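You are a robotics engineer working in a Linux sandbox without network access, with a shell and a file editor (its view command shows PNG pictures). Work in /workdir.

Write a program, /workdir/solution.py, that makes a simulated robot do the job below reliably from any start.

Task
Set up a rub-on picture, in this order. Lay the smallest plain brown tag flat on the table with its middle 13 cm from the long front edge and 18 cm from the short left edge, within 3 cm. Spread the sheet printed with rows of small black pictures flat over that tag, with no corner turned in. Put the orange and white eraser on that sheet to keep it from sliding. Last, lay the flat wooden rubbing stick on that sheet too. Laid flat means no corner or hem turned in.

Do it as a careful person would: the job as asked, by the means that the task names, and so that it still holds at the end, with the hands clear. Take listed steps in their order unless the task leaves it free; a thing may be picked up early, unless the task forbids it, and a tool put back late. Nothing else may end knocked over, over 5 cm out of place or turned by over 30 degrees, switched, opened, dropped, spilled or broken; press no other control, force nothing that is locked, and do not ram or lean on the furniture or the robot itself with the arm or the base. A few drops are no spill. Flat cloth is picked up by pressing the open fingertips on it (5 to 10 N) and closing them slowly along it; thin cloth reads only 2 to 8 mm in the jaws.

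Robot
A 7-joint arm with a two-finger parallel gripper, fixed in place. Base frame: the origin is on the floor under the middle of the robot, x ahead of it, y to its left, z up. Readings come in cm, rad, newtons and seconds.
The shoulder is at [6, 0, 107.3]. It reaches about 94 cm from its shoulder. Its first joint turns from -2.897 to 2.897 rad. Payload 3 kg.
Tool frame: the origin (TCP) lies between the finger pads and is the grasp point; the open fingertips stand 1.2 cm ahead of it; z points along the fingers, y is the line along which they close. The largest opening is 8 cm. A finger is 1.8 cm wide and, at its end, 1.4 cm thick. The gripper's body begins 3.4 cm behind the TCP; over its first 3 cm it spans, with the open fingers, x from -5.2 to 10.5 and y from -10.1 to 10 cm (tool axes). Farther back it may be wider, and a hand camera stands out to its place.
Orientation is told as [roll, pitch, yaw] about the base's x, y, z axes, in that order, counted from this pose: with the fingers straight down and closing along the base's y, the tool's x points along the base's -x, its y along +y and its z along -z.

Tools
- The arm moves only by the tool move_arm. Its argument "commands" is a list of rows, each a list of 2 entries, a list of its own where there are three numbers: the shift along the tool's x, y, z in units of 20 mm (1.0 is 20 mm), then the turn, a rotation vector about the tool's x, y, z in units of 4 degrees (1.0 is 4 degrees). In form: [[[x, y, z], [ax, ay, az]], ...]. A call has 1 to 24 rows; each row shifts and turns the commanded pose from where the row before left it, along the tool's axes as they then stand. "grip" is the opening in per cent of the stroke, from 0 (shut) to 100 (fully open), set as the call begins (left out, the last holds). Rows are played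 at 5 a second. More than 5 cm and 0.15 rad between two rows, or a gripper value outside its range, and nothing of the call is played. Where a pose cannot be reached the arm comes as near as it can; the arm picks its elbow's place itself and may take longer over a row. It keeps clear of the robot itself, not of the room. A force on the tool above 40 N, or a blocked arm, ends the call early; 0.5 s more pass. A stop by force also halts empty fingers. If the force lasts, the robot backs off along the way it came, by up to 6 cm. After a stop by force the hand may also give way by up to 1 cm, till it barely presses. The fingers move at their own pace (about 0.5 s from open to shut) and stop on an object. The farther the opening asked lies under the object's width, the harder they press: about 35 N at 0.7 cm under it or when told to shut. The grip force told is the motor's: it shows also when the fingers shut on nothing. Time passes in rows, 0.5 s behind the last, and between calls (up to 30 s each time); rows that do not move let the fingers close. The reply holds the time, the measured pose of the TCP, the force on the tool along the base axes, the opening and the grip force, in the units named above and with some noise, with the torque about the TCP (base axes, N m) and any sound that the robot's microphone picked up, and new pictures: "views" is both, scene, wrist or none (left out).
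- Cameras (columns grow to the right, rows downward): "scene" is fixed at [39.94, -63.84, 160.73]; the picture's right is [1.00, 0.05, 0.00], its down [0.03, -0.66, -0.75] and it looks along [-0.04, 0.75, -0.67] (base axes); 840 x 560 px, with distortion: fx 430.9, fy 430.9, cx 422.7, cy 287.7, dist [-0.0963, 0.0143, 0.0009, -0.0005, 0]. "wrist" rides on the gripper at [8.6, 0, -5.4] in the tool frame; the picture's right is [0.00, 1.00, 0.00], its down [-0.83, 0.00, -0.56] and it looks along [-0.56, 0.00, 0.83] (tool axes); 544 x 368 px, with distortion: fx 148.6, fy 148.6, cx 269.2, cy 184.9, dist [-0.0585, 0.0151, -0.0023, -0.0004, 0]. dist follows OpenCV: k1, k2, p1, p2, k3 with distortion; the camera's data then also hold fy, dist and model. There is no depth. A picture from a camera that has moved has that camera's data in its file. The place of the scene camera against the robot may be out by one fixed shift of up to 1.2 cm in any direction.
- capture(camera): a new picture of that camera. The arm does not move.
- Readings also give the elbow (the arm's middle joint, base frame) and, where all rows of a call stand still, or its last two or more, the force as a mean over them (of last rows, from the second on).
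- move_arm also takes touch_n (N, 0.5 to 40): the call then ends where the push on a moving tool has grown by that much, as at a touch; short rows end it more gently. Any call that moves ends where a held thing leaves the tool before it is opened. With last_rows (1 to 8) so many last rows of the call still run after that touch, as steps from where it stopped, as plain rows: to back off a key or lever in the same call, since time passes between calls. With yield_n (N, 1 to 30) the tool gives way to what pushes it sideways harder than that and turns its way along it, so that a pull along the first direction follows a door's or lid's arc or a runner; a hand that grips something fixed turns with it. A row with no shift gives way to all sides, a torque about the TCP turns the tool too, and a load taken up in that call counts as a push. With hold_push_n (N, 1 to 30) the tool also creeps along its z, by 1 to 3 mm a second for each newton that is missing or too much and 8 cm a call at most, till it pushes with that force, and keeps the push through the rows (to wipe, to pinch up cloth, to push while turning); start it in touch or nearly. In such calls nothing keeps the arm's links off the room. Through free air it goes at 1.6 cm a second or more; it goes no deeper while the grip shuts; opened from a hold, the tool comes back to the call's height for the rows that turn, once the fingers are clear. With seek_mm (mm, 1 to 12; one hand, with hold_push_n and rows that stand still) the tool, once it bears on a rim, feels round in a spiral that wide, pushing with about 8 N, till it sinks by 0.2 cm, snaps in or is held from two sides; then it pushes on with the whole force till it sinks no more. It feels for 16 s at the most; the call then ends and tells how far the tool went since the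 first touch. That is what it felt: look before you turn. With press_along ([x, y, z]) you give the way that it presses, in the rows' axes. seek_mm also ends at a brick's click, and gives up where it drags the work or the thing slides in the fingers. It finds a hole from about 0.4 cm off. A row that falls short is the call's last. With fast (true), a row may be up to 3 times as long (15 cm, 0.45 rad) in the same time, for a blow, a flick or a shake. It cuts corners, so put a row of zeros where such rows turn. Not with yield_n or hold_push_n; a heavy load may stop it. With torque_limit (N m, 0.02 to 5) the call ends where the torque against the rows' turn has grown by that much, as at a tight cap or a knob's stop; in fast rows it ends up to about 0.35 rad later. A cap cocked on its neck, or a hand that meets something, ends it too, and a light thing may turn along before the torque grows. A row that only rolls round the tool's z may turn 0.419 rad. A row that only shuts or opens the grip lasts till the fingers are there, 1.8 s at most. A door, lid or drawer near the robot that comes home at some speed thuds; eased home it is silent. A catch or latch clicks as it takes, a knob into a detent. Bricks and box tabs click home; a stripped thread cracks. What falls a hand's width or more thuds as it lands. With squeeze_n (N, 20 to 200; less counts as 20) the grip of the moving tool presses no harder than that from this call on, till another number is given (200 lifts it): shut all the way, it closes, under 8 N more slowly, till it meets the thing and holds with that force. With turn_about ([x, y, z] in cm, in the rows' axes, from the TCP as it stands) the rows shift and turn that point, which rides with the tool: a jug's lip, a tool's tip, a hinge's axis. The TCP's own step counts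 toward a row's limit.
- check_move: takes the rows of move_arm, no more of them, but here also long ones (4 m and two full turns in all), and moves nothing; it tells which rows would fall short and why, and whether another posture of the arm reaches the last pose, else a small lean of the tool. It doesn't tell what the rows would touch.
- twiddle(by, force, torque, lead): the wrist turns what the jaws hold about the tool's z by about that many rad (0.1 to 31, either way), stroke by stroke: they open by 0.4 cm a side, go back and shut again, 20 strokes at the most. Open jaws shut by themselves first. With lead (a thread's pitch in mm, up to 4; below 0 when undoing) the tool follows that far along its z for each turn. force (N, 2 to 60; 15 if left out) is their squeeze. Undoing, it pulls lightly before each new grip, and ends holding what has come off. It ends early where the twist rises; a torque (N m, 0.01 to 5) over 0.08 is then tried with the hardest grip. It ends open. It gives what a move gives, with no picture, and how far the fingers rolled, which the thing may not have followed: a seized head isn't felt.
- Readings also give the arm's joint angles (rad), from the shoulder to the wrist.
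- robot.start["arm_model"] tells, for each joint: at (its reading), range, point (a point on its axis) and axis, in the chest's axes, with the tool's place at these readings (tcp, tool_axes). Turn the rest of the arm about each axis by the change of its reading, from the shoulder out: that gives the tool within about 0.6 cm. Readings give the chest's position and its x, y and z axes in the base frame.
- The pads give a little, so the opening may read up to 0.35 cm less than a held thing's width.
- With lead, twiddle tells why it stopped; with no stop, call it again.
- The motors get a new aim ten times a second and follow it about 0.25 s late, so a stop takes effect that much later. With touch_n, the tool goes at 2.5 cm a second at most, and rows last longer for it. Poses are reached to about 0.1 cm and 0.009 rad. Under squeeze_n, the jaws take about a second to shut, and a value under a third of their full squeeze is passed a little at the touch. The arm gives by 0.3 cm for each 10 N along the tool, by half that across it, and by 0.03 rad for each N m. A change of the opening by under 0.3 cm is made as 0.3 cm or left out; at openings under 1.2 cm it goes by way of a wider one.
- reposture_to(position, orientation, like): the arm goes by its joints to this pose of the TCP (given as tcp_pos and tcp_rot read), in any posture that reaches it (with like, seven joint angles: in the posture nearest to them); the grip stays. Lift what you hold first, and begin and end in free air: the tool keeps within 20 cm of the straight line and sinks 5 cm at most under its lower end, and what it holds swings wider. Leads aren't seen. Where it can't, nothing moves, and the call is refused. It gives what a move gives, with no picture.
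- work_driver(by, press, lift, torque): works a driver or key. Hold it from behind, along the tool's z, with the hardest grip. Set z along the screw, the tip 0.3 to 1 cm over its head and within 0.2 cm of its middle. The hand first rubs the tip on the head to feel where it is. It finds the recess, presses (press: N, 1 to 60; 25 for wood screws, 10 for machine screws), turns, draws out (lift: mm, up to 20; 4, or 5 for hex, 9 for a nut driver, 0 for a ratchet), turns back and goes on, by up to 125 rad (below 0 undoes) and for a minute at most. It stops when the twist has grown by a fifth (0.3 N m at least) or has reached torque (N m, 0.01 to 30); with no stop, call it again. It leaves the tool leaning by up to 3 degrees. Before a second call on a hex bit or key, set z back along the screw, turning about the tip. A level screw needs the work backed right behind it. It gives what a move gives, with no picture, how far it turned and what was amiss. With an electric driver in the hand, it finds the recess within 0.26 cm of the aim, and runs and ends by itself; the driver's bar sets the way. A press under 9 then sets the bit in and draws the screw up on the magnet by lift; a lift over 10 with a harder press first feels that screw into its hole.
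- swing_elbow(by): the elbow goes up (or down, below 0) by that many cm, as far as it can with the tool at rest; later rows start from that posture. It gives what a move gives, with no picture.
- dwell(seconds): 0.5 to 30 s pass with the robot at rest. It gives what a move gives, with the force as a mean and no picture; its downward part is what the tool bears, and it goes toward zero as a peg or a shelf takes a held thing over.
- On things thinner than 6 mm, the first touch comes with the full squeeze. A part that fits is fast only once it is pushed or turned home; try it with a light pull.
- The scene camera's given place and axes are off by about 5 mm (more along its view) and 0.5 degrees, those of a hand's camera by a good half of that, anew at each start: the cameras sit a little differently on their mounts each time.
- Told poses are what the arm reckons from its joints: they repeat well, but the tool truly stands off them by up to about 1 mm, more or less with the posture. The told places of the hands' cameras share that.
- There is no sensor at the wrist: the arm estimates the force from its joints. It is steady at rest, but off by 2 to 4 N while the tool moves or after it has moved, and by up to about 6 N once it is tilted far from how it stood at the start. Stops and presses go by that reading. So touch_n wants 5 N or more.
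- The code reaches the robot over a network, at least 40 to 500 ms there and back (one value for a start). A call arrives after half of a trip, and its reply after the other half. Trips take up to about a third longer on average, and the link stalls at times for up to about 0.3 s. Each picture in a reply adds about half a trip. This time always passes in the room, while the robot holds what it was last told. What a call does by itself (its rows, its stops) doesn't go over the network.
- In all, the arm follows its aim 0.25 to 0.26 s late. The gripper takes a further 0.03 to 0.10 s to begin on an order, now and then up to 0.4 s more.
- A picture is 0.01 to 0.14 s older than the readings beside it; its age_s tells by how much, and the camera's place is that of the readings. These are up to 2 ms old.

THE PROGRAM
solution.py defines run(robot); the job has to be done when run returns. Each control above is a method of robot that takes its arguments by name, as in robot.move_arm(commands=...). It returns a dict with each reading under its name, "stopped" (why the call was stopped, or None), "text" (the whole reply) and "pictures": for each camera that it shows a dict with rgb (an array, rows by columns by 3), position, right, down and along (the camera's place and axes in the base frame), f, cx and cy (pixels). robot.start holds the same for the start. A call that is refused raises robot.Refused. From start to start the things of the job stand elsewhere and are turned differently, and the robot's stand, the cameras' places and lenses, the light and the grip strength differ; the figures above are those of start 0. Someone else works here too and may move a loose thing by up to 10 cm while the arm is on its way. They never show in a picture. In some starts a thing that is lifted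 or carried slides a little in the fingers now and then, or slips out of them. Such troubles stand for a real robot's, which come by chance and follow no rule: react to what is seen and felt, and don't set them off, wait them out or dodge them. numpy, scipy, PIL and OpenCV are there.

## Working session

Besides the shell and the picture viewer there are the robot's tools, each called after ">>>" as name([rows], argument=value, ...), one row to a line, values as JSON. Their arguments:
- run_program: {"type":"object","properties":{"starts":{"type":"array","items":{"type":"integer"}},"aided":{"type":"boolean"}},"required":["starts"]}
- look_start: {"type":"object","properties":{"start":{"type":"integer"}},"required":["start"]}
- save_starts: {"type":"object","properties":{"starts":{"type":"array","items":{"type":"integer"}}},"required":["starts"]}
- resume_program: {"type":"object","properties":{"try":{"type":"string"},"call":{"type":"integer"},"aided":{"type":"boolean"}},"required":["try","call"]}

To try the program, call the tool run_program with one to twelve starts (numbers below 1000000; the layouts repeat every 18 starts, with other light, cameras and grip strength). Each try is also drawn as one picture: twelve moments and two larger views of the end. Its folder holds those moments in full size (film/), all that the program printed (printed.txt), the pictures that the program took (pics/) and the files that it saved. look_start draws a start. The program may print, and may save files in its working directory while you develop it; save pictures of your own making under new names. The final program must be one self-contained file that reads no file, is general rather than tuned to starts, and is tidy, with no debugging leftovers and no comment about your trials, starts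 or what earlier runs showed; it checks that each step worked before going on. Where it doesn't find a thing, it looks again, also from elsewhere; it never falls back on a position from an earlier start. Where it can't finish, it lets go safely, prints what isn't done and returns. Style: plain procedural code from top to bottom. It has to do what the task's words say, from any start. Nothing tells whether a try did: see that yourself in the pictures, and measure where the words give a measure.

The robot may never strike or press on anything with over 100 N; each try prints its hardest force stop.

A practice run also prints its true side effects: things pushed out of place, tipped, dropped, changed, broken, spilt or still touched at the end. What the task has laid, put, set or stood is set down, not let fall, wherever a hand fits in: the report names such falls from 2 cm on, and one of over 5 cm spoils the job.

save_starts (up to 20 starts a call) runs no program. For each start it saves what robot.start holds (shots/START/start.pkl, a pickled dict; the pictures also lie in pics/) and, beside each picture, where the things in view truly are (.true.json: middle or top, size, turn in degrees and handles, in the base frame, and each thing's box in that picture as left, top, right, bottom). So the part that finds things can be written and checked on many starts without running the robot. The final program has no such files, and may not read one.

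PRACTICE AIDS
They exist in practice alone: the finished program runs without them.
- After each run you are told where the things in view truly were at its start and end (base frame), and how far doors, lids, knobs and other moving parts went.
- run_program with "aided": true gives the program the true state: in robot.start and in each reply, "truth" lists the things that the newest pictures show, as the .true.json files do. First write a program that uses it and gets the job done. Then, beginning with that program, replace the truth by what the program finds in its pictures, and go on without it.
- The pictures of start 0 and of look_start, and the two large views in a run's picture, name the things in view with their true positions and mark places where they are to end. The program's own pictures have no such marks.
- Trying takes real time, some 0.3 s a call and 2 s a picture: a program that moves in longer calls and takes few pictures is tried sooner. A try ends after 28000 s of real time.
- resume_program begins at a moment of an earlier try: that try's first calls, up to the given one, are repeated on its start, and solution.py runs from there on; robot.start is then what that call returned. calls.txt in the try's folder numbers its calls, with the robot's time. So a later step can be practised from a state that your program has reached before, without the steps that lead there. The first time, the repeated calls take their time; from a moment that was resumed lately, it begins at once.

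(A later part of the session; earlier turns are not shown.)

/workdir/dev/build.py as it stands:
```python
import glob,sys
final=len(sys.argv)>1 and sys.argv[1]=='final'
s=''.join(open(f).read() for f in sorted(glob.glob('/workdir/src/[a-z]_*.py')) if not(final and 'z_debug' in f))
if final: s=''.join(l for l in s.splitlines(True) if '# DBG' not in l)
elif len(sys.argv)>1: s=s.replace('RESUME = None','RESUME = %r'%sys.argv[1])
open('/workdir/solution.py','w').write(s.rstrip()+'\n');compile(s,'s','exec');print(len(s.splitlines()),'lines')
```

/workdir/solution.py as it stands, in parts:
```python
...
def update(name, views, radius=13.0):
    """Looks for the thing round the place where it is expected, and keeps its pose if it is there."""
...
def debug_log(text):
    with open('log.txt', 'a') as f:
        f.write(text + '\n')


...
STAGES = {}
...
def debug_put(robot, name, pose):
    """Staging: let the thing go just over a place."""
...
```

>>> run_program(starts=[5,9,108,110,118,124], aided=true)

```text
start 5: the program ran to its end; ended at 407 s after 199 calls; force stops 0; side effects: none; picture: runs/020_start5/film.png
truly, at the start (base frame, cm): small tag middle [88.3, 29.4, 90.1], turned -90.0 degrees; near left table corner top [52.0, 27.0, 90.0], turned -90.0 degrees; rub-on transfer sheet middle [56.0, 0.0, 90.0], its own corners [[43.8, 4.0, 90.1], [48.1, -10.2, 90.0], [68.2, -4.0, 90.0], [63.9, 10.1, 90.1]], 100% lying open; eraser middle [75.4, -0.2, 90.6], turned -8.0 degrees; wooden rubbing stick middle [59.0, -18.0, 93.1], turned -90.0 degrees; sanding block middle [59.0, -18.0, 91.5], turned 0.0 degrees
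truly, at the end (base frame, cm): small tag middle [51.9, 26.5, 90.1], turned -180.0 degrees; near left table corner top [52.0, 27.0, 90.0], turned -90.0 degrees; rub-on transfer sheet middle [51.2, 26.0, 90.2], its own corners [[40.7, 33.3, 90.0], [40.8, 18.5, 90.0], [61.8, 18.6, 90.0], [61.7, 33.4, 90.0]], 100% lying open; eraser middle [50.5, 28.5, 90.9], turned 0.0 degrees; wooden rubbing stick middle [50.8, 22.6, 90.4], turned 0.0 degrees; mister button middle [75.0, 38.5, 103.4], slid to -0.0 (shut 0.0, open 0.7); cotton rag middle [74.8, 16.0, 90.1], its own corners [[69.4, 25.7, 90.1], [70.6, 5.9, 90.1], [71.1, 5.8, 90.3], [69.6, 25.5, 90.3]], 53% lying open; water mister middle [75.0, 38.5, 96.0], turned -90.0 degrees
truly, parts that move: mister button slides from 0 (shut) to 7 (open) mm: -0 at the start, -0 to -0 on the way, -0 at the end
mishap: a move was stopped: stopped in row 24: the held thing left the tool; the commanded pose is now the measured one
mishap: the tag is not where it was
mishap: a move was stopped: stopped in row 9: the held thing left the tool; the commanded pose is now the measured one
Done.

start 9: the program ran to its end; ended at 471 s after 238 calls; force stops 0; side effects: none; picture: runs/020_start9/film.png
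truly, at the start (base frame, cm): small tag middle [36.4, 73.2, 90.1], turned -45.0 degrees; near left table corner top [14.1, 45.3, 90.0], turned -45.0 degrees; rub-on transfer sheet middle [36.1, 29.0, 90.0], its own corners [[24.6, 23.2, 90.1], [37.7, 16.2, 90.0], [47.5, 34.8, 90.0], [34.5, 41.7, 90.1]], 100% lying open; eraser middle [54.6, 47.9, 90.6], turned -127.0 degrees; wooden rubbing stick middle [50.9, 18.4, 93.1], turned -45.0 degrees; sanding block middle [50.9, 18.4, 91.5], turned 45.0 degrees
truly, at the end (base frame, cm): small tag middle [14.3, 45.0, 90.1], turned -135.0 degrees; near left table corner top [14.1, 45.3, 90.0], turned -45.0 degrees; rub-on transfer sheet middle [14.7, 44.8, 90.2], its own corners [[2.0, 42.7, 90.0], [12.4, 32.2, 90.0], [27.3, 46.9, 90.0], [16.9, 57.4, 90.0]], 100% lying open; eraser middle [13.2, 46.6, 90.9], turned -135.0 degrees; wooden rubbing stick middle [17.0, 42.5, 90.4], turned -136.0 degrees; mister button middle [22.3, 69.6, 103.4], slid to -0.0 (shut 0.0, open 0.7); cotton rag middle [38.1, 53.6, 90.1], its own corners [[27.3, 56.7, 90.1], [42.2, 43.5, 90.1], [42.6, 43.7, 90.3], [27.6, 56.6, 90.3]], 53% lying open; water mister middle [22.3, 69.6, 96.0], turned -45.0 degrees
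truly, parts that move: mister button slides from 0 (shut) to 7 (open) mm: -0 at the start, -0 to -0 on the way, -0 at the end
mishap: a move was stopped: stopped in row 3: the held thing left the tool; the commanded pose is now the measured one
Done.

start 108: the program ran to its end; ended at 335 s after 162 calls; force stops 0; side effects: none; picture: runs/020_start108/film.png
truly, at the start (base frame, cm): small tag middle [18.2, 60.4, 90.1], turned -45.0 degrees; near left table corner top [14.1, 45.3, 90.0], turned -45.0 degrees; rub-on transfer sheet middle [36.1, 29.0, 90.0], its own corners [[24.6, 23.2, 90.1], [37.7, 16.2, 90.0], [47.5, 34.8, 90.0], [34.5, 41.7, 90.1]], 100% lying open; eraser middle [55.2, 29.3, 90.6], turned 17.0 degrees; wooden rubbing stick middle [50.9, 18.4, 93.1], turned -45.0 degrees; cotton rag middle [38.1, 53.6, 90.1], its own corners [[27.3, 56.7, 90.1], [42.2, 43.5, 90.1], [42.6, 43.7, 90.3], [27.6, 56.6, 90.3]], 53% lying open; mister button middle [22.3, 69.6, 103.4], slid to -0.0 (shut 0.0, open 0.7); water mister middle [22.3, 69.6, 96.0], turned -45.0 degrees; sanding block middle [50.9, 18.4, 91.5], turned 45.0 degrees; sponge middle [51.3, 59.8, 91.6]
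truly, at the end (base frame, cm): small tag middle [14.4, 45.2, 90.1], turned -135.0 degrees; near left table corner top [14.1, 45.3, 90.0], turned -45.0 degrees; rub-on transfer sheet middle [14.5, 44.8, 90.2], its own corners [[1.8, 42.4, 90.0], [12.5, 32.1, 90.0], [27.1, 47.1, 90.0], [16.4, 57.4, 90.0]], 100% lying open; eraser middle [12.7, 46.6, 90.9], turned 45.0 degrees; wooden rubbing stick middle [16.5, 42.1, 90.4], turned 45.0 degrees; mister button middle [22.3, 69.6, 103.4], slid to -0.0 (shut 0.0, open 0.7); cotton rag middle [38.1, 53.6, 90.1], its own corners [[27.3, 56.7, 90.1], [42.2, 43.5, 90.1], [42.6, 43.7, 90.3], [27.6, 56.6, 90.3]], 53% lying open; water mister middle [22.3, 69.6, 96.0], turned -45.0 degrees
truly, parts that move: mister button slides from 0 (shut) to 7 (open) mm: -0 at the start, -0 to -0 on the way, -0 at the end
mishap: a move was stopped: stopped in row 17: the held thing left the tool; the commanded pose is now the measured one
Done.

start 110: the program ran to its end; ended at 402 s after 164 calls; force stops 0; side effects: none; picture: runs/020_start110/film.png
truly, at the start (base frame, cm): small tag middle [17.5, 67.5, 90.1], turned -45.0 degrees; near left table corner top [14.1, 52.3, 90.0], turned -45.0 degrees; rub-on transfer sheet middle [36.1, 36.1, 90.0], its own corners [[24.6, 30.3, 90.1], [37.7, 23.3, 90.0], [47.5, 41.9, 90.0], [34.5, 48.8, 90.1]], 100% lying open; eraser middle [49.4, 48.4, 90.6], turned 5.0 degrees; wooden rubbing stick middle [50.9, 25.5, 93.1], turned -45.0 degrees; cotton rag middle [38.1, 60.7, 90.1], its own corners [[27.3, 63.7, 90.1], [42.2, 50.5, 90.1], [42.6, 50.8, 90.3], [27.6, 63.7, 90.3]], 53% lying open; mister button middle [22.3, 76.7, 103.4], slid to -0.0 (shut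 0.0, open 0.7); water mister middle [22.3, 76.7, 96.0], turned -45.0 degrees; sponge middle [51.3, 66.8, 91.6]; sanding block middle [50.9, 25.5, 91.5], turned 45.0 degrees; white backing paper middle [63.3, 51.7, 90.0], its own corners [[50.6, 49.7, 90.0], [60.9, 39.1, 90.0], [76.0, 53.8, 90.0], [65.6, 64.4, 90.0]], 100% lying open
truly, at the end (base frame, cm): small tag middle [14.3, 52.4, 90.1], turned -135.0 degrees; near left table corner top [14.1, 52.3, 90.0], turned -45.0 degrees; rub-on transfer sheet middle [14.5, 52.5, 90.2], its own corners [[1.9, 49.9, 90.0], [12.7, 39.7, 90.0], [27.1, 55.0, 90.0], [16.3, 65.2, 90.0]], 100% lying open; eraser middle [13.0, 54.4, 90.9], turned 46.0 degrees; wooden rubbing stick middle [16.9, 50.2, 90.4], turned 47.0 degrees; mister button middle [22.3, 76.7, 103.4], slid to -0.0 (shut 0.0, open 0.7); cotton rag middle [38.1, 60.7, 90.1], its own corners [[27.3, 63.7, 90.1], [42.2, 50.5, 90.1], [42.6, 50.8, 90.3], [27.6, 63.7, 90.3]], 53% lying open; water mister middle [22.3, 76.7, 96.0], turned -45.0 degrees
truly, parts that move: mister button slides from 0 (shut) to 7 (open) mm: -0 at the start, -0 to -0 on the way, -0 at the end
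Done.

start 118: the program ran to its end; ended at 364 s after 167 calls; force stops 0; side effects: none; picture: runs/020_start118/film.png
truly, at the start (base frame, cm): small tag middle [21.3, 61.9, 90.1], turned -45.0 degrees; near left table corner top [14.1, 52.3, 90.0], turned -45.0 degrees; rub-on transfer sheet middle [36.1, 36.1, 90.0], its own corners [[24.6, 30.3, 90.1], [37.7, 23.3, 90.0], [47.5, 41.9, 90.0], [34.5, 48.8, 90.1]], 100% lying open; eraser middle [28.6, 54.6, 90.6], turned 71.0 degrees; wooden rubbing stick middle [50.9, 25.5, 93.1], turned -45.0 degrees
truly, at the end (base frame, cm): small tag middle [14.2, 52.3, 90.1], turned -135.0 degrees; near left table corner top [14.1, 52.3, 90.0], turned -45.0 degrees; rub-on transfer sheet middle [14.5, 52.1, 90.2], its own corners [[1.9, 49.8, 90.0], [12.4, 39.5, 90.0], [27.1, 54.4, 90.0], [16.6, 64.8, 90.0]], 100% lying open; eraser middle [12.9, 54.2, 90.9], turned 46.0 degrees; wooden rubbing stick middle [16.8, 49.8, 90.4], turned -135.0 degrees; cotton rag middle [38.1, 60.7, 90.1], its own corners [[27.3, 63.7, 90.1], [42.2, 50.5, 90.1], [42.6, 50.8, 90.3], [27.6, 63.7, 90.3]], 53% lying open; water mister middle [22.3, 76.7, 96.0], turned -45.0 degrees
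truly, parts that move: mister button slides from 0 (shut) to 7 (open) mm: -0 at the start, -0 to -0 on the way, -0 at the end
Done.

start 124: the program ran to its end; ended at 526 s after 210 calls; force stops 0; side effects: none; picture: runs/020_start124/film.png
truly, at the start (base frame, cm): small tag middle [42.1, 85.1, 90.1], turned -45.0 degrees; near left table corner top [14.1, 52.3, 90.0], turned -45.0 degrees; rub-on transfer sheet middle [36.1, 36.1, 90.0], its own corners [[24.6, 30.3, 90.1], [37.7, 23.3, 90.0], [47.5, 41.9, 90.0], [34.5, 48.8, 90.1]], 100% lying open; eraser middle [28.6, 52.4, 90.6], turned 75.0 degrees; wooden rubbing stick middle [50.9, 25.5, 93.1], turned -45.0 degrees; mister button middle [22.3, 76.7, 103.4], slid to -0.0 (shut 0.0, open 0.7); water mister middle [22.3, 76.7, 96.0], turned -45.0 degrees
truly, at the end (base frame, cm): small tag middle [14.3, 52.3, 90.1], turned -135.0 degrees; near left table corner top [14.1, 52.3, 90.0], turned -45.0 degrees; rub-on transfer sheet middle [13.6, 52.9, 90.2], its own corners [[1.1, 50.2, 90.0], [12.0, 40.2, 90.0], [26.1, 55.7, 90.0], [15.2, 65.7, 90.0]], 100% lying open; eraser middle [12.6, 53.7, 90.9], turned 46.0 degrees; wooden rubbing stick middle [16.6, 49.9, 90.4], turned 48.0 degrees; mister button middle [22.3, 76.7, 103.4], slid to -0.0 (shut 0.0, open 0.7); cotton rag middle [38.1, 60.7, 90.1], its own corners [[27.3, 63.7, 90.1], [42.2, 50.5, 90.1], [42.6, 50.8, 90.3], [27.6, 63.7, 90.3]], 53% lying open; water mister middle [22.3, 76.7, 96.0], turned -45.0 degrees
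truly, parts that move: mister button slides from 0 (shut) to 7 (open) mm: -0 at the start, -0 to -0 on the way, -0 at the end
mishap: a move was stopped: stopped in row 6: the held thing left the tool; the commanded pose is now the measured one
Done.
```

```bash
cd /workdir; for s in 5 9 108 124; do echo == $s; grep -E "PLAN|MISHAP|SURVEY|FELT|see stick" runs/020_start$s/log.txt | cut -c1-170; done
```

```text
== 5
    see stick (63.3 20.0 -0) b2.0 s1.02 truth (62.6 20.1 0)
    see stick (62.6 19.9 -180) b2.0 s1.06 truth (62.6 20.1 0)
    see stick (62.6 20.0 -0) b2.8 s0.98 truth (62.6 20.1 0)
SURVEY origin [38.94 44.65 90.67] angle -90.00 mount [ 0.1   0.18 -0.67] [ 0.63 -0.39  0.03] tallest 15.0
FELT -0.70 -> 89.97
PLAN tag drag c0.0 off[-0.9 -2. ] yaw162 tilt24 skew0 from (15.4 49.2 90) to (14.5 22.2 90)
PLAN tag carry c2.3 off[-3.5  0. ] yaw263 tilt0 skew0 from (14.0 30.9 83) to (18.0 13.0 0)
MISHAP a move was stopped: stopped in row 24: the held thing left the tool; the commanded pose is now the measured one
PLAN tag carry c0.2 off[-0.3  0. ] yaw180 tilt0 skew0 from (18.2 18.6 0) to (18.0 13.0 0)
MISHAP the tag is not where it was
PLAN tag carry c0.2 off[-0.3  0. ] yaw174 tilt0 skew0 from (25.1 23.6 -6) to (18.0 13.0 0)
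PLAN eraser carry c0.6 off[-1.  0.] yaw82 tilt0 skew0 from (44.9 36.2 82) to (16.1 12.2 90)
    see stick (62.6 19.9 179) b2.8 s1.00 truth (62.6 20.1 0)
    see stick (62.6 19.9 179) b2.8 s1.01 truth (62.6 20.1 0)
    see stick (62.5 19.9 -0) b2.8 s0.98 truth (62.6 20.1 0)
PLAN stick carry c0.0 off[0. 0.] yaw-0 tilt0 skew0 from (62.5 19.9 -0) to (22.1 12.1 90)
    see stick (63.2 20.2 0) b2.8 s1.06 truth (62.6 20.1 0)
    see stick (63.3 20.2 -0) b2.8 s0.93 truth (62.6 20.1 0)
MISHAP a move was stopped: stopped in row 9: the held thing left the tool; the commanded pose is now the measured one
    see stick (49.6 10.6 90) b0.0 s0.81 truth (49.6 10.8 90)
PLAN stick carry c0.0 off[0. 0.] yaw90 tilt0 skew0 from (49.6 10.6 90) to (22.1 12.1 90)
    see stick (49.7 11.1 90) b0.0 s0.93 truth (49.6 10.8 90)
    see stick (49.6 11.1 90) b0.0 s0.92 truth (49.6 10.8 90)
    see stick (22.1 11.8 90) b0.0 s0.75 truth (22.0 11.9 90)
== 9
    see stick (62.5 20.0 180) b3.0 s1.04 truth (62.5 20.0 0)
    see stick (62.6 19.9 180) b3.0 s1.06 truth (62.5 20.0 0)
    see stick (62.6 20.0 180) b2.7 s0.99 truth (62.5 20.0 0)
SURVEY origin [-7.46 48.43 90.01] angle -45.00 mount [ 0.12 -0.03 -0.17] [-0.16 -0.35  0.01] tallest 15.5
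FELT 0.02 -> 90.03
PLAN tag drag c0.0 off[ 1.3 -2.2] yaw174 tilt6 skew0 from (13.7 48.5 90) to (13.8 22.5 90)
PLAN tag carry c0.2 off[-0.3  0. ] yaw253 tilt0 skew0 from (13.8 24.9 73) to (18.0 13.0 0)
PLAN tag carry c0.2 off[-0.3  0. ] yaw180 tilt0 skew0 from (8.8 11.7 0) to (18.0 13.0 0)
PLAN eraser carry c1.0 off[0. 0.] yaw279 tilt0 skew0 from (44.1 43.5 -81) to (15.9 13.1 -90)
    see stick (62.6 20.0 180) b2.7 s1.07 truth (62.5 20.0 0)
    see stick (62.6 19.9 180) b2.7 s1.07 truth (62.5 20.0 0)
    see stick (62.6 20.0 180) b2.7 s0.99 truth (62.5 20.0 0)
PLAN stick carry c0.0 off[0. 0.] yaw180 tilt0 skew0 from (62.6 20.0 180) to (21.5 13.1 90)
    see stick (62.4 20.0 -180) b2.7 s1.07 truth (62.5 20.0 0)
    see stick (62.3 20.0 -0) b2.7 s1.06 truth (62.5 20.0 0)
MISHAP a move was stopped: stopped in row 3: the held thing left the tool; the commanded pose is now the measured one
    see stick (62.6 20.0 180) b2.7 s1.06 truth (62.5 20.0 0)
    see stick (62.6 19.9 -0) b2.7 s1.07 truth (62.5 20.0 0)
    see stick (62.6 20.0 180) b2.7 s0.99 truth (62.5 20.0 0)
PLAN stick carry c0.0 off[0. 0.] yaw180 tilt0 skew0 from (62.6 20.0 180) to (21.5 13.1 90)
    see stick (62.4 20.0 -0) b2.7 s1.06 truth (62.5 20.0 0)
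    see stick (62.4 20.0 -0) b2.7 s1.05 truth (62.5 20.0 0)
    see stick (21.6 13.1 90) b0.0 s0.86 truth (21.5 13.1 -91)
== 108
    see stick (62.6 20.0 -0) b3.0 s1.01 truth (62.6 19.8 0)
    see stick (62.7 19.9 -0) b3.0 s1.05 truth (62.6 19.8 0)
    see stick (62.6 19.9 -0) b2.8 s1.00 truth (62.6 19.8 0)
SURVEY origin [-7.41 48.66 90.27] angle -45.00 mount [ 0.19 -0.01  0.16] [-0.03  0.36 -0.15] tallest 15.5
FELT -0.14 -> 90.13
PLAN tag carry c0.4 off[-0.3  0. ] yaw90 tilt0 skew0 from (9.9 26.5 90) to (18.0 13.0 45)
MISHAP a move was stopped: stopped in row 17: the held thing left the tool; the commanded pose is now the measured one
PLAN tag carry c0.2 off[-0.3  0. ] yaw224 tilt0 skew0 from (17.0 14.0 44) to (18.0 13.0 0)
PLAN eraser carry c1.2 off[2. 0.] yaw63 tilt0 skew0 from (57.9 30.7 63) to (15.6 12.9 90)
    see stick (62.6 20.0 -0) b2.8 s1.05 truth (62.6 19.8 0)
    see stick (62.6 19.9 180) b2.8 s1.08 truth (62.6 19.8 0)
    see stick (62.6 19.9 -0) b2.8 s0.99 truth (62.6 19.8 0)
PLAN stick carry c0.0 off[0. 0.] yaw-0 tilt0 skew0 from (62.6 19.9 -0) to (21.5 12.9 90)
    see stick (62.9 20.0 180) b2.8 s1.03 truth (62.6 19.8 0)
    see stick (63.0 20.0 -180) b2.8 s0.89 truth (62.6 19.8 0)
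    see stick (21.6 12.4 90) b0.0 s0.89 truth (21.5 12.3 90)
== 124
    see stick (62.7 20.0 0) b3.0 s1.00 truth (62.5 20.1 0)
    see stick (62.7 20.1 180) b3.0 s1.08 truth (62.5 20.1 0)
    see stick (62.7 20.1 0) b2.8 s1.02 truth (62.5 20.1 0)
SURVEY origin [-7.42 55.75 89.97] angle -45.25 mount [ 0.06  0.05 -0.5 ] [-0.3  -0.11  0.15] tallest 15.5
FELT 0.01 -> 89.98
PLAN tag drag c0.0 off[-2. -2.] yaw294 tilt36 skew0 from (14.1 55.8 90) to (14.1 48.8 90)
PLAN tag drag c0.0 off[-0.9 -2. ] yaw160 tilt24 skew0 from (14.2 49.6 88) to (14.3 22.6 88)
PLAN tag carry c0.2 off[-0.3  0. ] yaw264 tilt0 skew0 from (14.3 25.3 84) to (18.0 13.0 0)
PLAN eraser carry c0.0 off[0. 0.] yaw121 tilt0 skew0 from (27.9 23.2 121) to (14.0 30.0 90)
PLAN eraser carry c1.2 off[-2.  0.] yaw90 tilt0 skew0 from (14.1 30.1 90) to (15.6 12.9 91)
MISHAP a move was stopped: stopped in row 6: the held thing left the tool; the commanded pose is now the measured one
PLAN eraser carry c0.6 off[1. 0.] yaw92 tilt0 skew0 from (14.7 23.9 92) to (15.6 12.9 91)
    see stick (62.7 20.0 -0) b2.8 s1.01 truth (62.5 20.1 0)
    see stick (62.7 20.1 0) b2.8 s1.07 truth (62.5 20.1 0)
    see stick (62.6 20.1 0) b2.8 s1.03 truth (62.5 20.1 0)
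PLAN stick carry c0.0 off[0. 0.] yaw0 tilt0 skew0 from (62.6 20.1 0) to (21.2 13.2 93)
    see stick (62.8 20.2 -180) b2.8 s1.05 truth (62.5 20.1 0)
    see stick (62.8 20.2 0) b2.8 s0.94 truth (62.5 20.1 0)
    see stick (21.1 13.1 93) b0.0 s0.82 truth (21.1 12.9 93)
```

View /workdir/runs/020_start9/film.png

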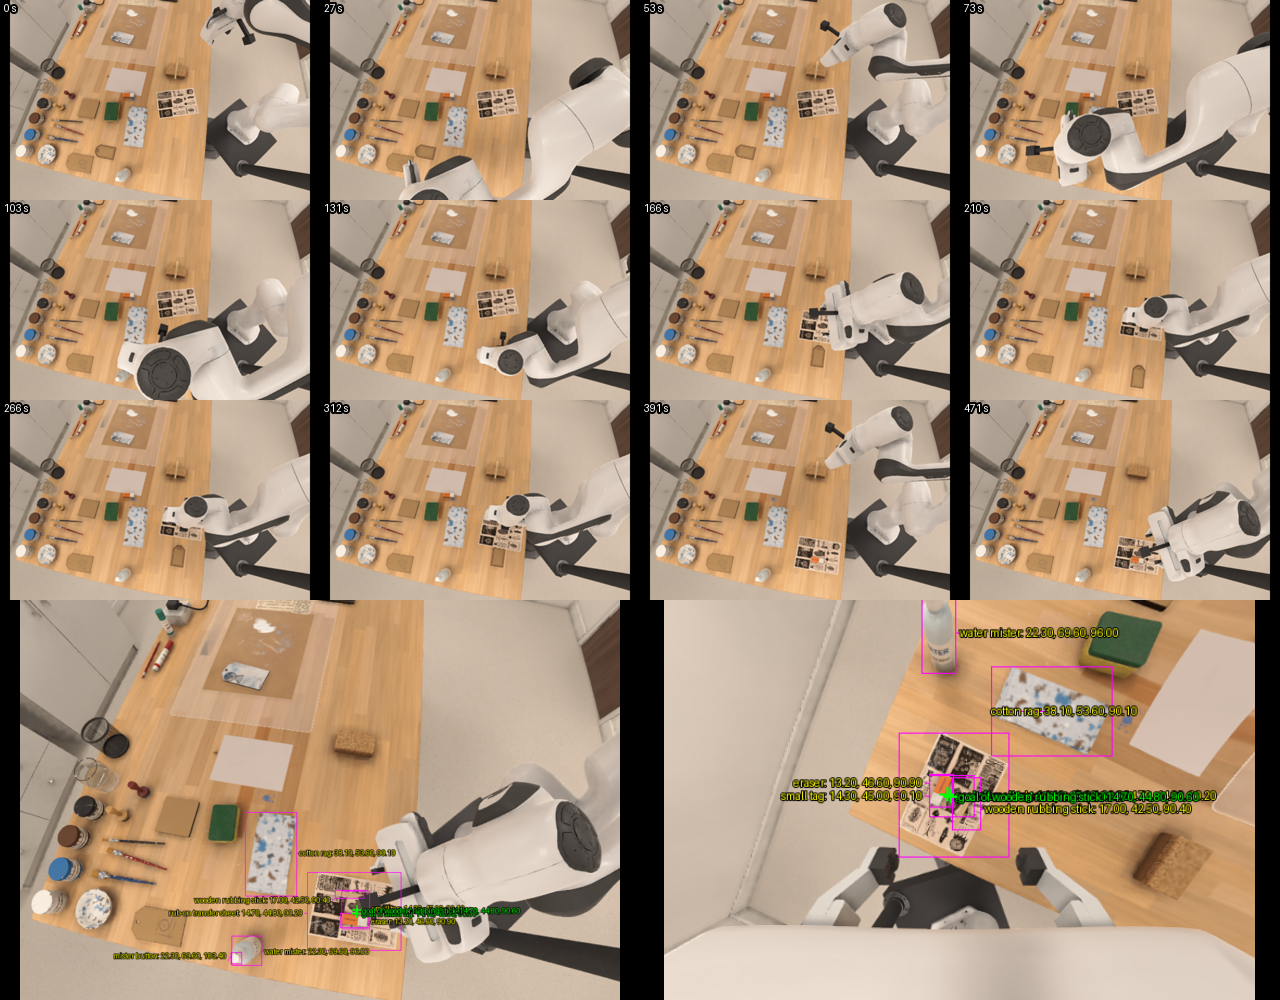

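```bash
cd /workdir; python dev/build.py; cat >> solution.py <<'EOF'


def debug_stage_tag(robot):
    import random
    k = int(abs(robot.start['tcp_pos'][0] * 100 + robot.start['tcp_pos'][1] * 1000)) % 4
    pose = [(22.8, 48.7, 131), (20.5, 47, 55), (21, 48, 115), (19, 47.5, 70)][k]
    debug_log('STAGE POSE %s' % (pose,))
    debug_put(robot, 'tag', np.array([pose[0], pose[1], np.radians(pose[2])]))


STAGES.update(tag=debug_stage_tag)
EOF
grep -n "STAGE\|stage" runs/019_start2/log.txt | head; grep -n "STAGES.update" -B3 -A3 runs/019_start2/*.py 2>/dev/null | head -30; ls runs/019_start2 | head -20
```

```text
1684 lines
206:STAGE stick
237:STAGED stick
1666-    pose = np.append(placed((0, -7.4 - [0.8, 1.5, 2.3, 1.5][k]), sheet), sheet[2] + [0.0, 0.05, -0.1, 0.6][k])
1667-    debug_log('staging to %s' % pose)
1668-    debug_put(robot, 'stick', pose)
1669:STAGES.update(stick=_stage2)
calls.txt
film
film.png
heights.npy
log.txt
pics
printed.txt
solution.py
state029.pkl
state046.pkl
state063.pkl
state065.pkl
state076.pkl
state088.pkl
state099.pkl
state110.pkl
state112.pkl
state130.pkl
state152.pkl
state159.pkl
```

>>> run_program(starts=[109,112,114,120], aided=true)

```text
start 109: the program ran to its end; ended at 448 s after 201 calls; force stops 0; side effects: none; picture: runs/021_start109/film.png
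truly, at the start (base frame, cm): small tag middle [35.3, 69.9, 90.1], turned -45.0 degrees; near left table corner top [14.1, 45.3, 90.0], turned -45.0 degrees; rub-on transfer sheet middle [36.1, 29.0, 90.0], its own corners [[24.6, 23.2, 90.1], [37.7, 16.3, 90.0], [47.5, 34.8, 90.0], [34.4, 41.7, 90.1]], 100% lying open; eraser middle [51.9, 44.5, 90.6], turned -72.0 degrees; wooden rubbing stick middle [50.9, 18.4, 93.1], turned -45.0 degrees; sanding block middle [50.9, 18.4, 91.5], turned 45.0 degrees; cotton rag middle [38.1, 53.6, 90.1], its own corners [[27.3, 56.7, 90.1], [42.2, 43.5, 90.1], [42.6, 43.7, 90.3], [27.6, 56.6, 90.3]], 53% lying open
truly, at the end (base frame, cm): small tag middle [14.3, 45.4, 90.1], turned -134.0 degrees; near left table corner top [14.1, 45.3, 90.0], turned -45.0 degrees; rub-on transfer sheet middle [14.6, 45.3, 90.2], its own corners [[2.0, 43.0, 90.0], [12.5, 32.6, 90.0], [27.2, 47.6, 90.0], [16.6, 58.0, 90.0]], 100% lying open; eraser middle [12.9, 47.4, 90.9], turned -135.0 degrees; wooden rubbing stick middle [16.9, 43.0, 90.4], turned -135.0 degrees; mister button middle [22.2, 69.7, 103.4], slid to -0.0 (shut 0.0, open 0.7); cotton rag middle [38.1, 53.6, 90.1], its own corners [[27.3, 56.7, 90.1], [42.2, 43.5, 90.1], [42.6, 43.7, 90.3], [27.6, 56.6, 90.3]], 53% lying open; water mister middle [22.2, 69.7, 96.0], turned -45.0 degrees
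truly, parts that move: mister button slides from 0 (shut) to 7 (open) mm: -0 at the start, -0 to -0 on the way, -0 at the end
Done.

start 112: the program ran to its end; ended at 422 s after 201 calls; force stops 0; side effects: none; picture: runs/021_start112/film.png
truly, at the start (base frame, cm): small tag middle [41.0, 75.9, 90.1], turned -45.0 degrees; near left table corner top [21.2, 52.3, 90.0], turned -45.0 degrees; rub-on transfer sheet middle [43.1, 36.1, 90.0], its own corners [[31.7, 30.3, 90.1], [44.7, 23.3, 90.0], [54.6, 41.9, 90.0], [41.5, 48.8, 90.1]], 100% lying open; eraser middle [41.4, 54.0, 90.6], turned -49.0 degrees; wooden rubbing stick middle [58.0, 25.5, 93.1], turned -45.0 degrees; mister button middle [29.3, 76.7, 103.4], slid to -0.0 (shut 0.0, open 0.7); cotton rag middle [45.2, 60.7, 90.1], its own corners [[34.4, 63.7, 90.1], [49.3, 50.5, 90.1], [49.7, 50.8, 90.3], [34.7, 63.7, 90.3]], 53% lying open; water mister middle [29.3, 76.7, 96.0], turned -45.0 degrees
truly, at the end (base frame, cm): small tag middle [21.4, 52.3, 90.1], turned -136.0 degrees; near left table corner top [21.2, 52.3, 90.0], turned -45.0 degrees; rub-on transfer sheet middle [21.6, 52.0, 90.2], its own corners [[9.0, 49.8, 90.0], [19.4, 39.3, 90.0], [34.3, 54.1, 90.0], [23.8, 64.6, 90.0]], 100% lying open; eraser middle [19.9, 53.9, 90.9], turned -135.0 degrees; wooden rubbing stick middle [24.2, 49.8, 90.4], turned 45.0 degrees; cotton rag middle [45.1, 60.7, 90.1], its own corners [[34.4, 63.8, 90.1], [49.2, 50.5, 90.1], [49.7, 50.8, 90.3], [34.7, 63.7, 90.3]], 53% lying open; water mister middle [29.3, 76.7, 96.0], turned -45.0 degrees
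truly, parts that move: mister button slides from 0 (shut) to 7 (open) mm: -0 at the start, -0 to -0 on the way, -0 at the end
Done.

start 114: the program ran to its end; ended at 416 s after 200 calls; force stops 0; side effects: none; picture: runs/021_start114/film.png
truly, at the start (base frame, cm): small tag middle [32.9, 69.8, 90.1], turned -45.0 degrees; near left table corner top [21.2, 52.3, 90.0], turned -45.0 degrees; rub-on transfer sheet middle [43.1, 36.1, 90.0], its own corners [[31.7, 30.3, 90.1], [44.7, 23.3, 90.0], [54.6, 41.9, 90.0], [41.5, 48.8, 90.1]], 100% lying open; eraser middle [65.0, 41.6, 90.6], turned -164.0 degrees; wooden rubbing stick middle [58.0, 25.5, 93.1], turned -45.0 degrees; sanding block middle [58.0, 25.5, 91.5], turned 45.0 degrees
truly, at the end (base frame, cm): small tag middle [21.6, 52.0, 90.1], turned -135.0 degrees; near left table corner top [21.2, 52.3, 90.0], turned -45.0 degrees; rub-on transfer sheet middle [21.7, 51.5, 90.2], its own corners [[9.0, 49.7, 90.0], [19.2, 38.9, 90.0], [34.4, 53.4, 90.0], [24.1, 64.1, 90.0]], 100% lying open; eraser middle [20.1, 53.2, 90.9], turned -136.0 degrees; wooden rubbing stick middle [23.8, 48.8, 90.4], turned 43.0 degrees; mister button middle [29.3, 76.7, 103.4], slid to -0.0 (shut 0.0, open 0.7); cotton rag middle [45.2, 60.7, 90.1], its own corners [[34.4, 63.7, 90.1], [49.3, 50.5, 90.1], [49.7, 50.8, 90.3], [34.7, 63.7, 90.3]], 53% lying open; water mister middle [29.3, 76.7, 96.0], turned -45.0 degrees
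truly, parts that move: mister button slides from 0 (shut) to 7 (open) mm: -0 at the start, -0 to -0 on the way, -0 at the end
Done.

start 120: the program ran to its end; ended at 515 s after 245 calls; force stops 1, the hardest at 40 N; side effects: none; picture: runs/021_start120/film.png
truly, at the start (base frame, cm): small tag middle [33.9, 76.5, 90.1], turned -45.0 degrees; near left table corner top [17.7, 55.9, 90.0], turned -45.0 degrees; rub-on transfer sheet middle [39.6, 39.6, 90.0], its own corners [[28.1, 33.8, 90.1], [41.2, 26.9, 90.0], [51.1, 45.4, 90.0], [38.0, 52.3, 90.1]], 100% lying open; eraser middle [60.1, 38.0, 90.6], turned -110.0 degrees; wooden rubbing stick middle [54.4, 29.0, 93.1], turned -45.0 degrees
truly, at the end (base frame, cm): small tag middle [17.9, 56.0, 90.1], turned -135.0 degrees; near left table corner top [17.7, 55.9, 90.0], turned -45.0 degrees; rub-on transfer sheet middle [18.3, 56.2, 90.2], its own corners [[5.7, 53.5, 90.0], [16.6, 43.5, 90.0], [30.8, 58.9, 90.0], [19.9, 68.9, 90.0]], 100% lying open; eraser middle [16.7, 58.0, 90.9], turned -135.0 degrees; wooden rubbing stick middle [20.9, 54.2, 90.4], turned 47.0 degrees; cotton rag middle [41.6, 64.2, 90.1], its own corners [[30.9, 67.3, 90.1], [45.7, 54.1, 90.1], [46.2, 54.3, 90.3], [31.2, 67.2, 90.3]], 53% lying open; water mister middle [25.8, 80.3, 96.0], turned -45.0 degrees
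truly, parts that move: mister button slides from 0 (shut) to 7 (open) mm: -0 at the start, -0 to -0 on the way, -0 at the end
mishap: a move was stopped: stopped in row 5: the held thing left the tool; the commanded pose is now the measured one
mishap: a move was stopped: stopped in row 16: the held thing left the tool; the commanded pose is now the measured one
Done.
```

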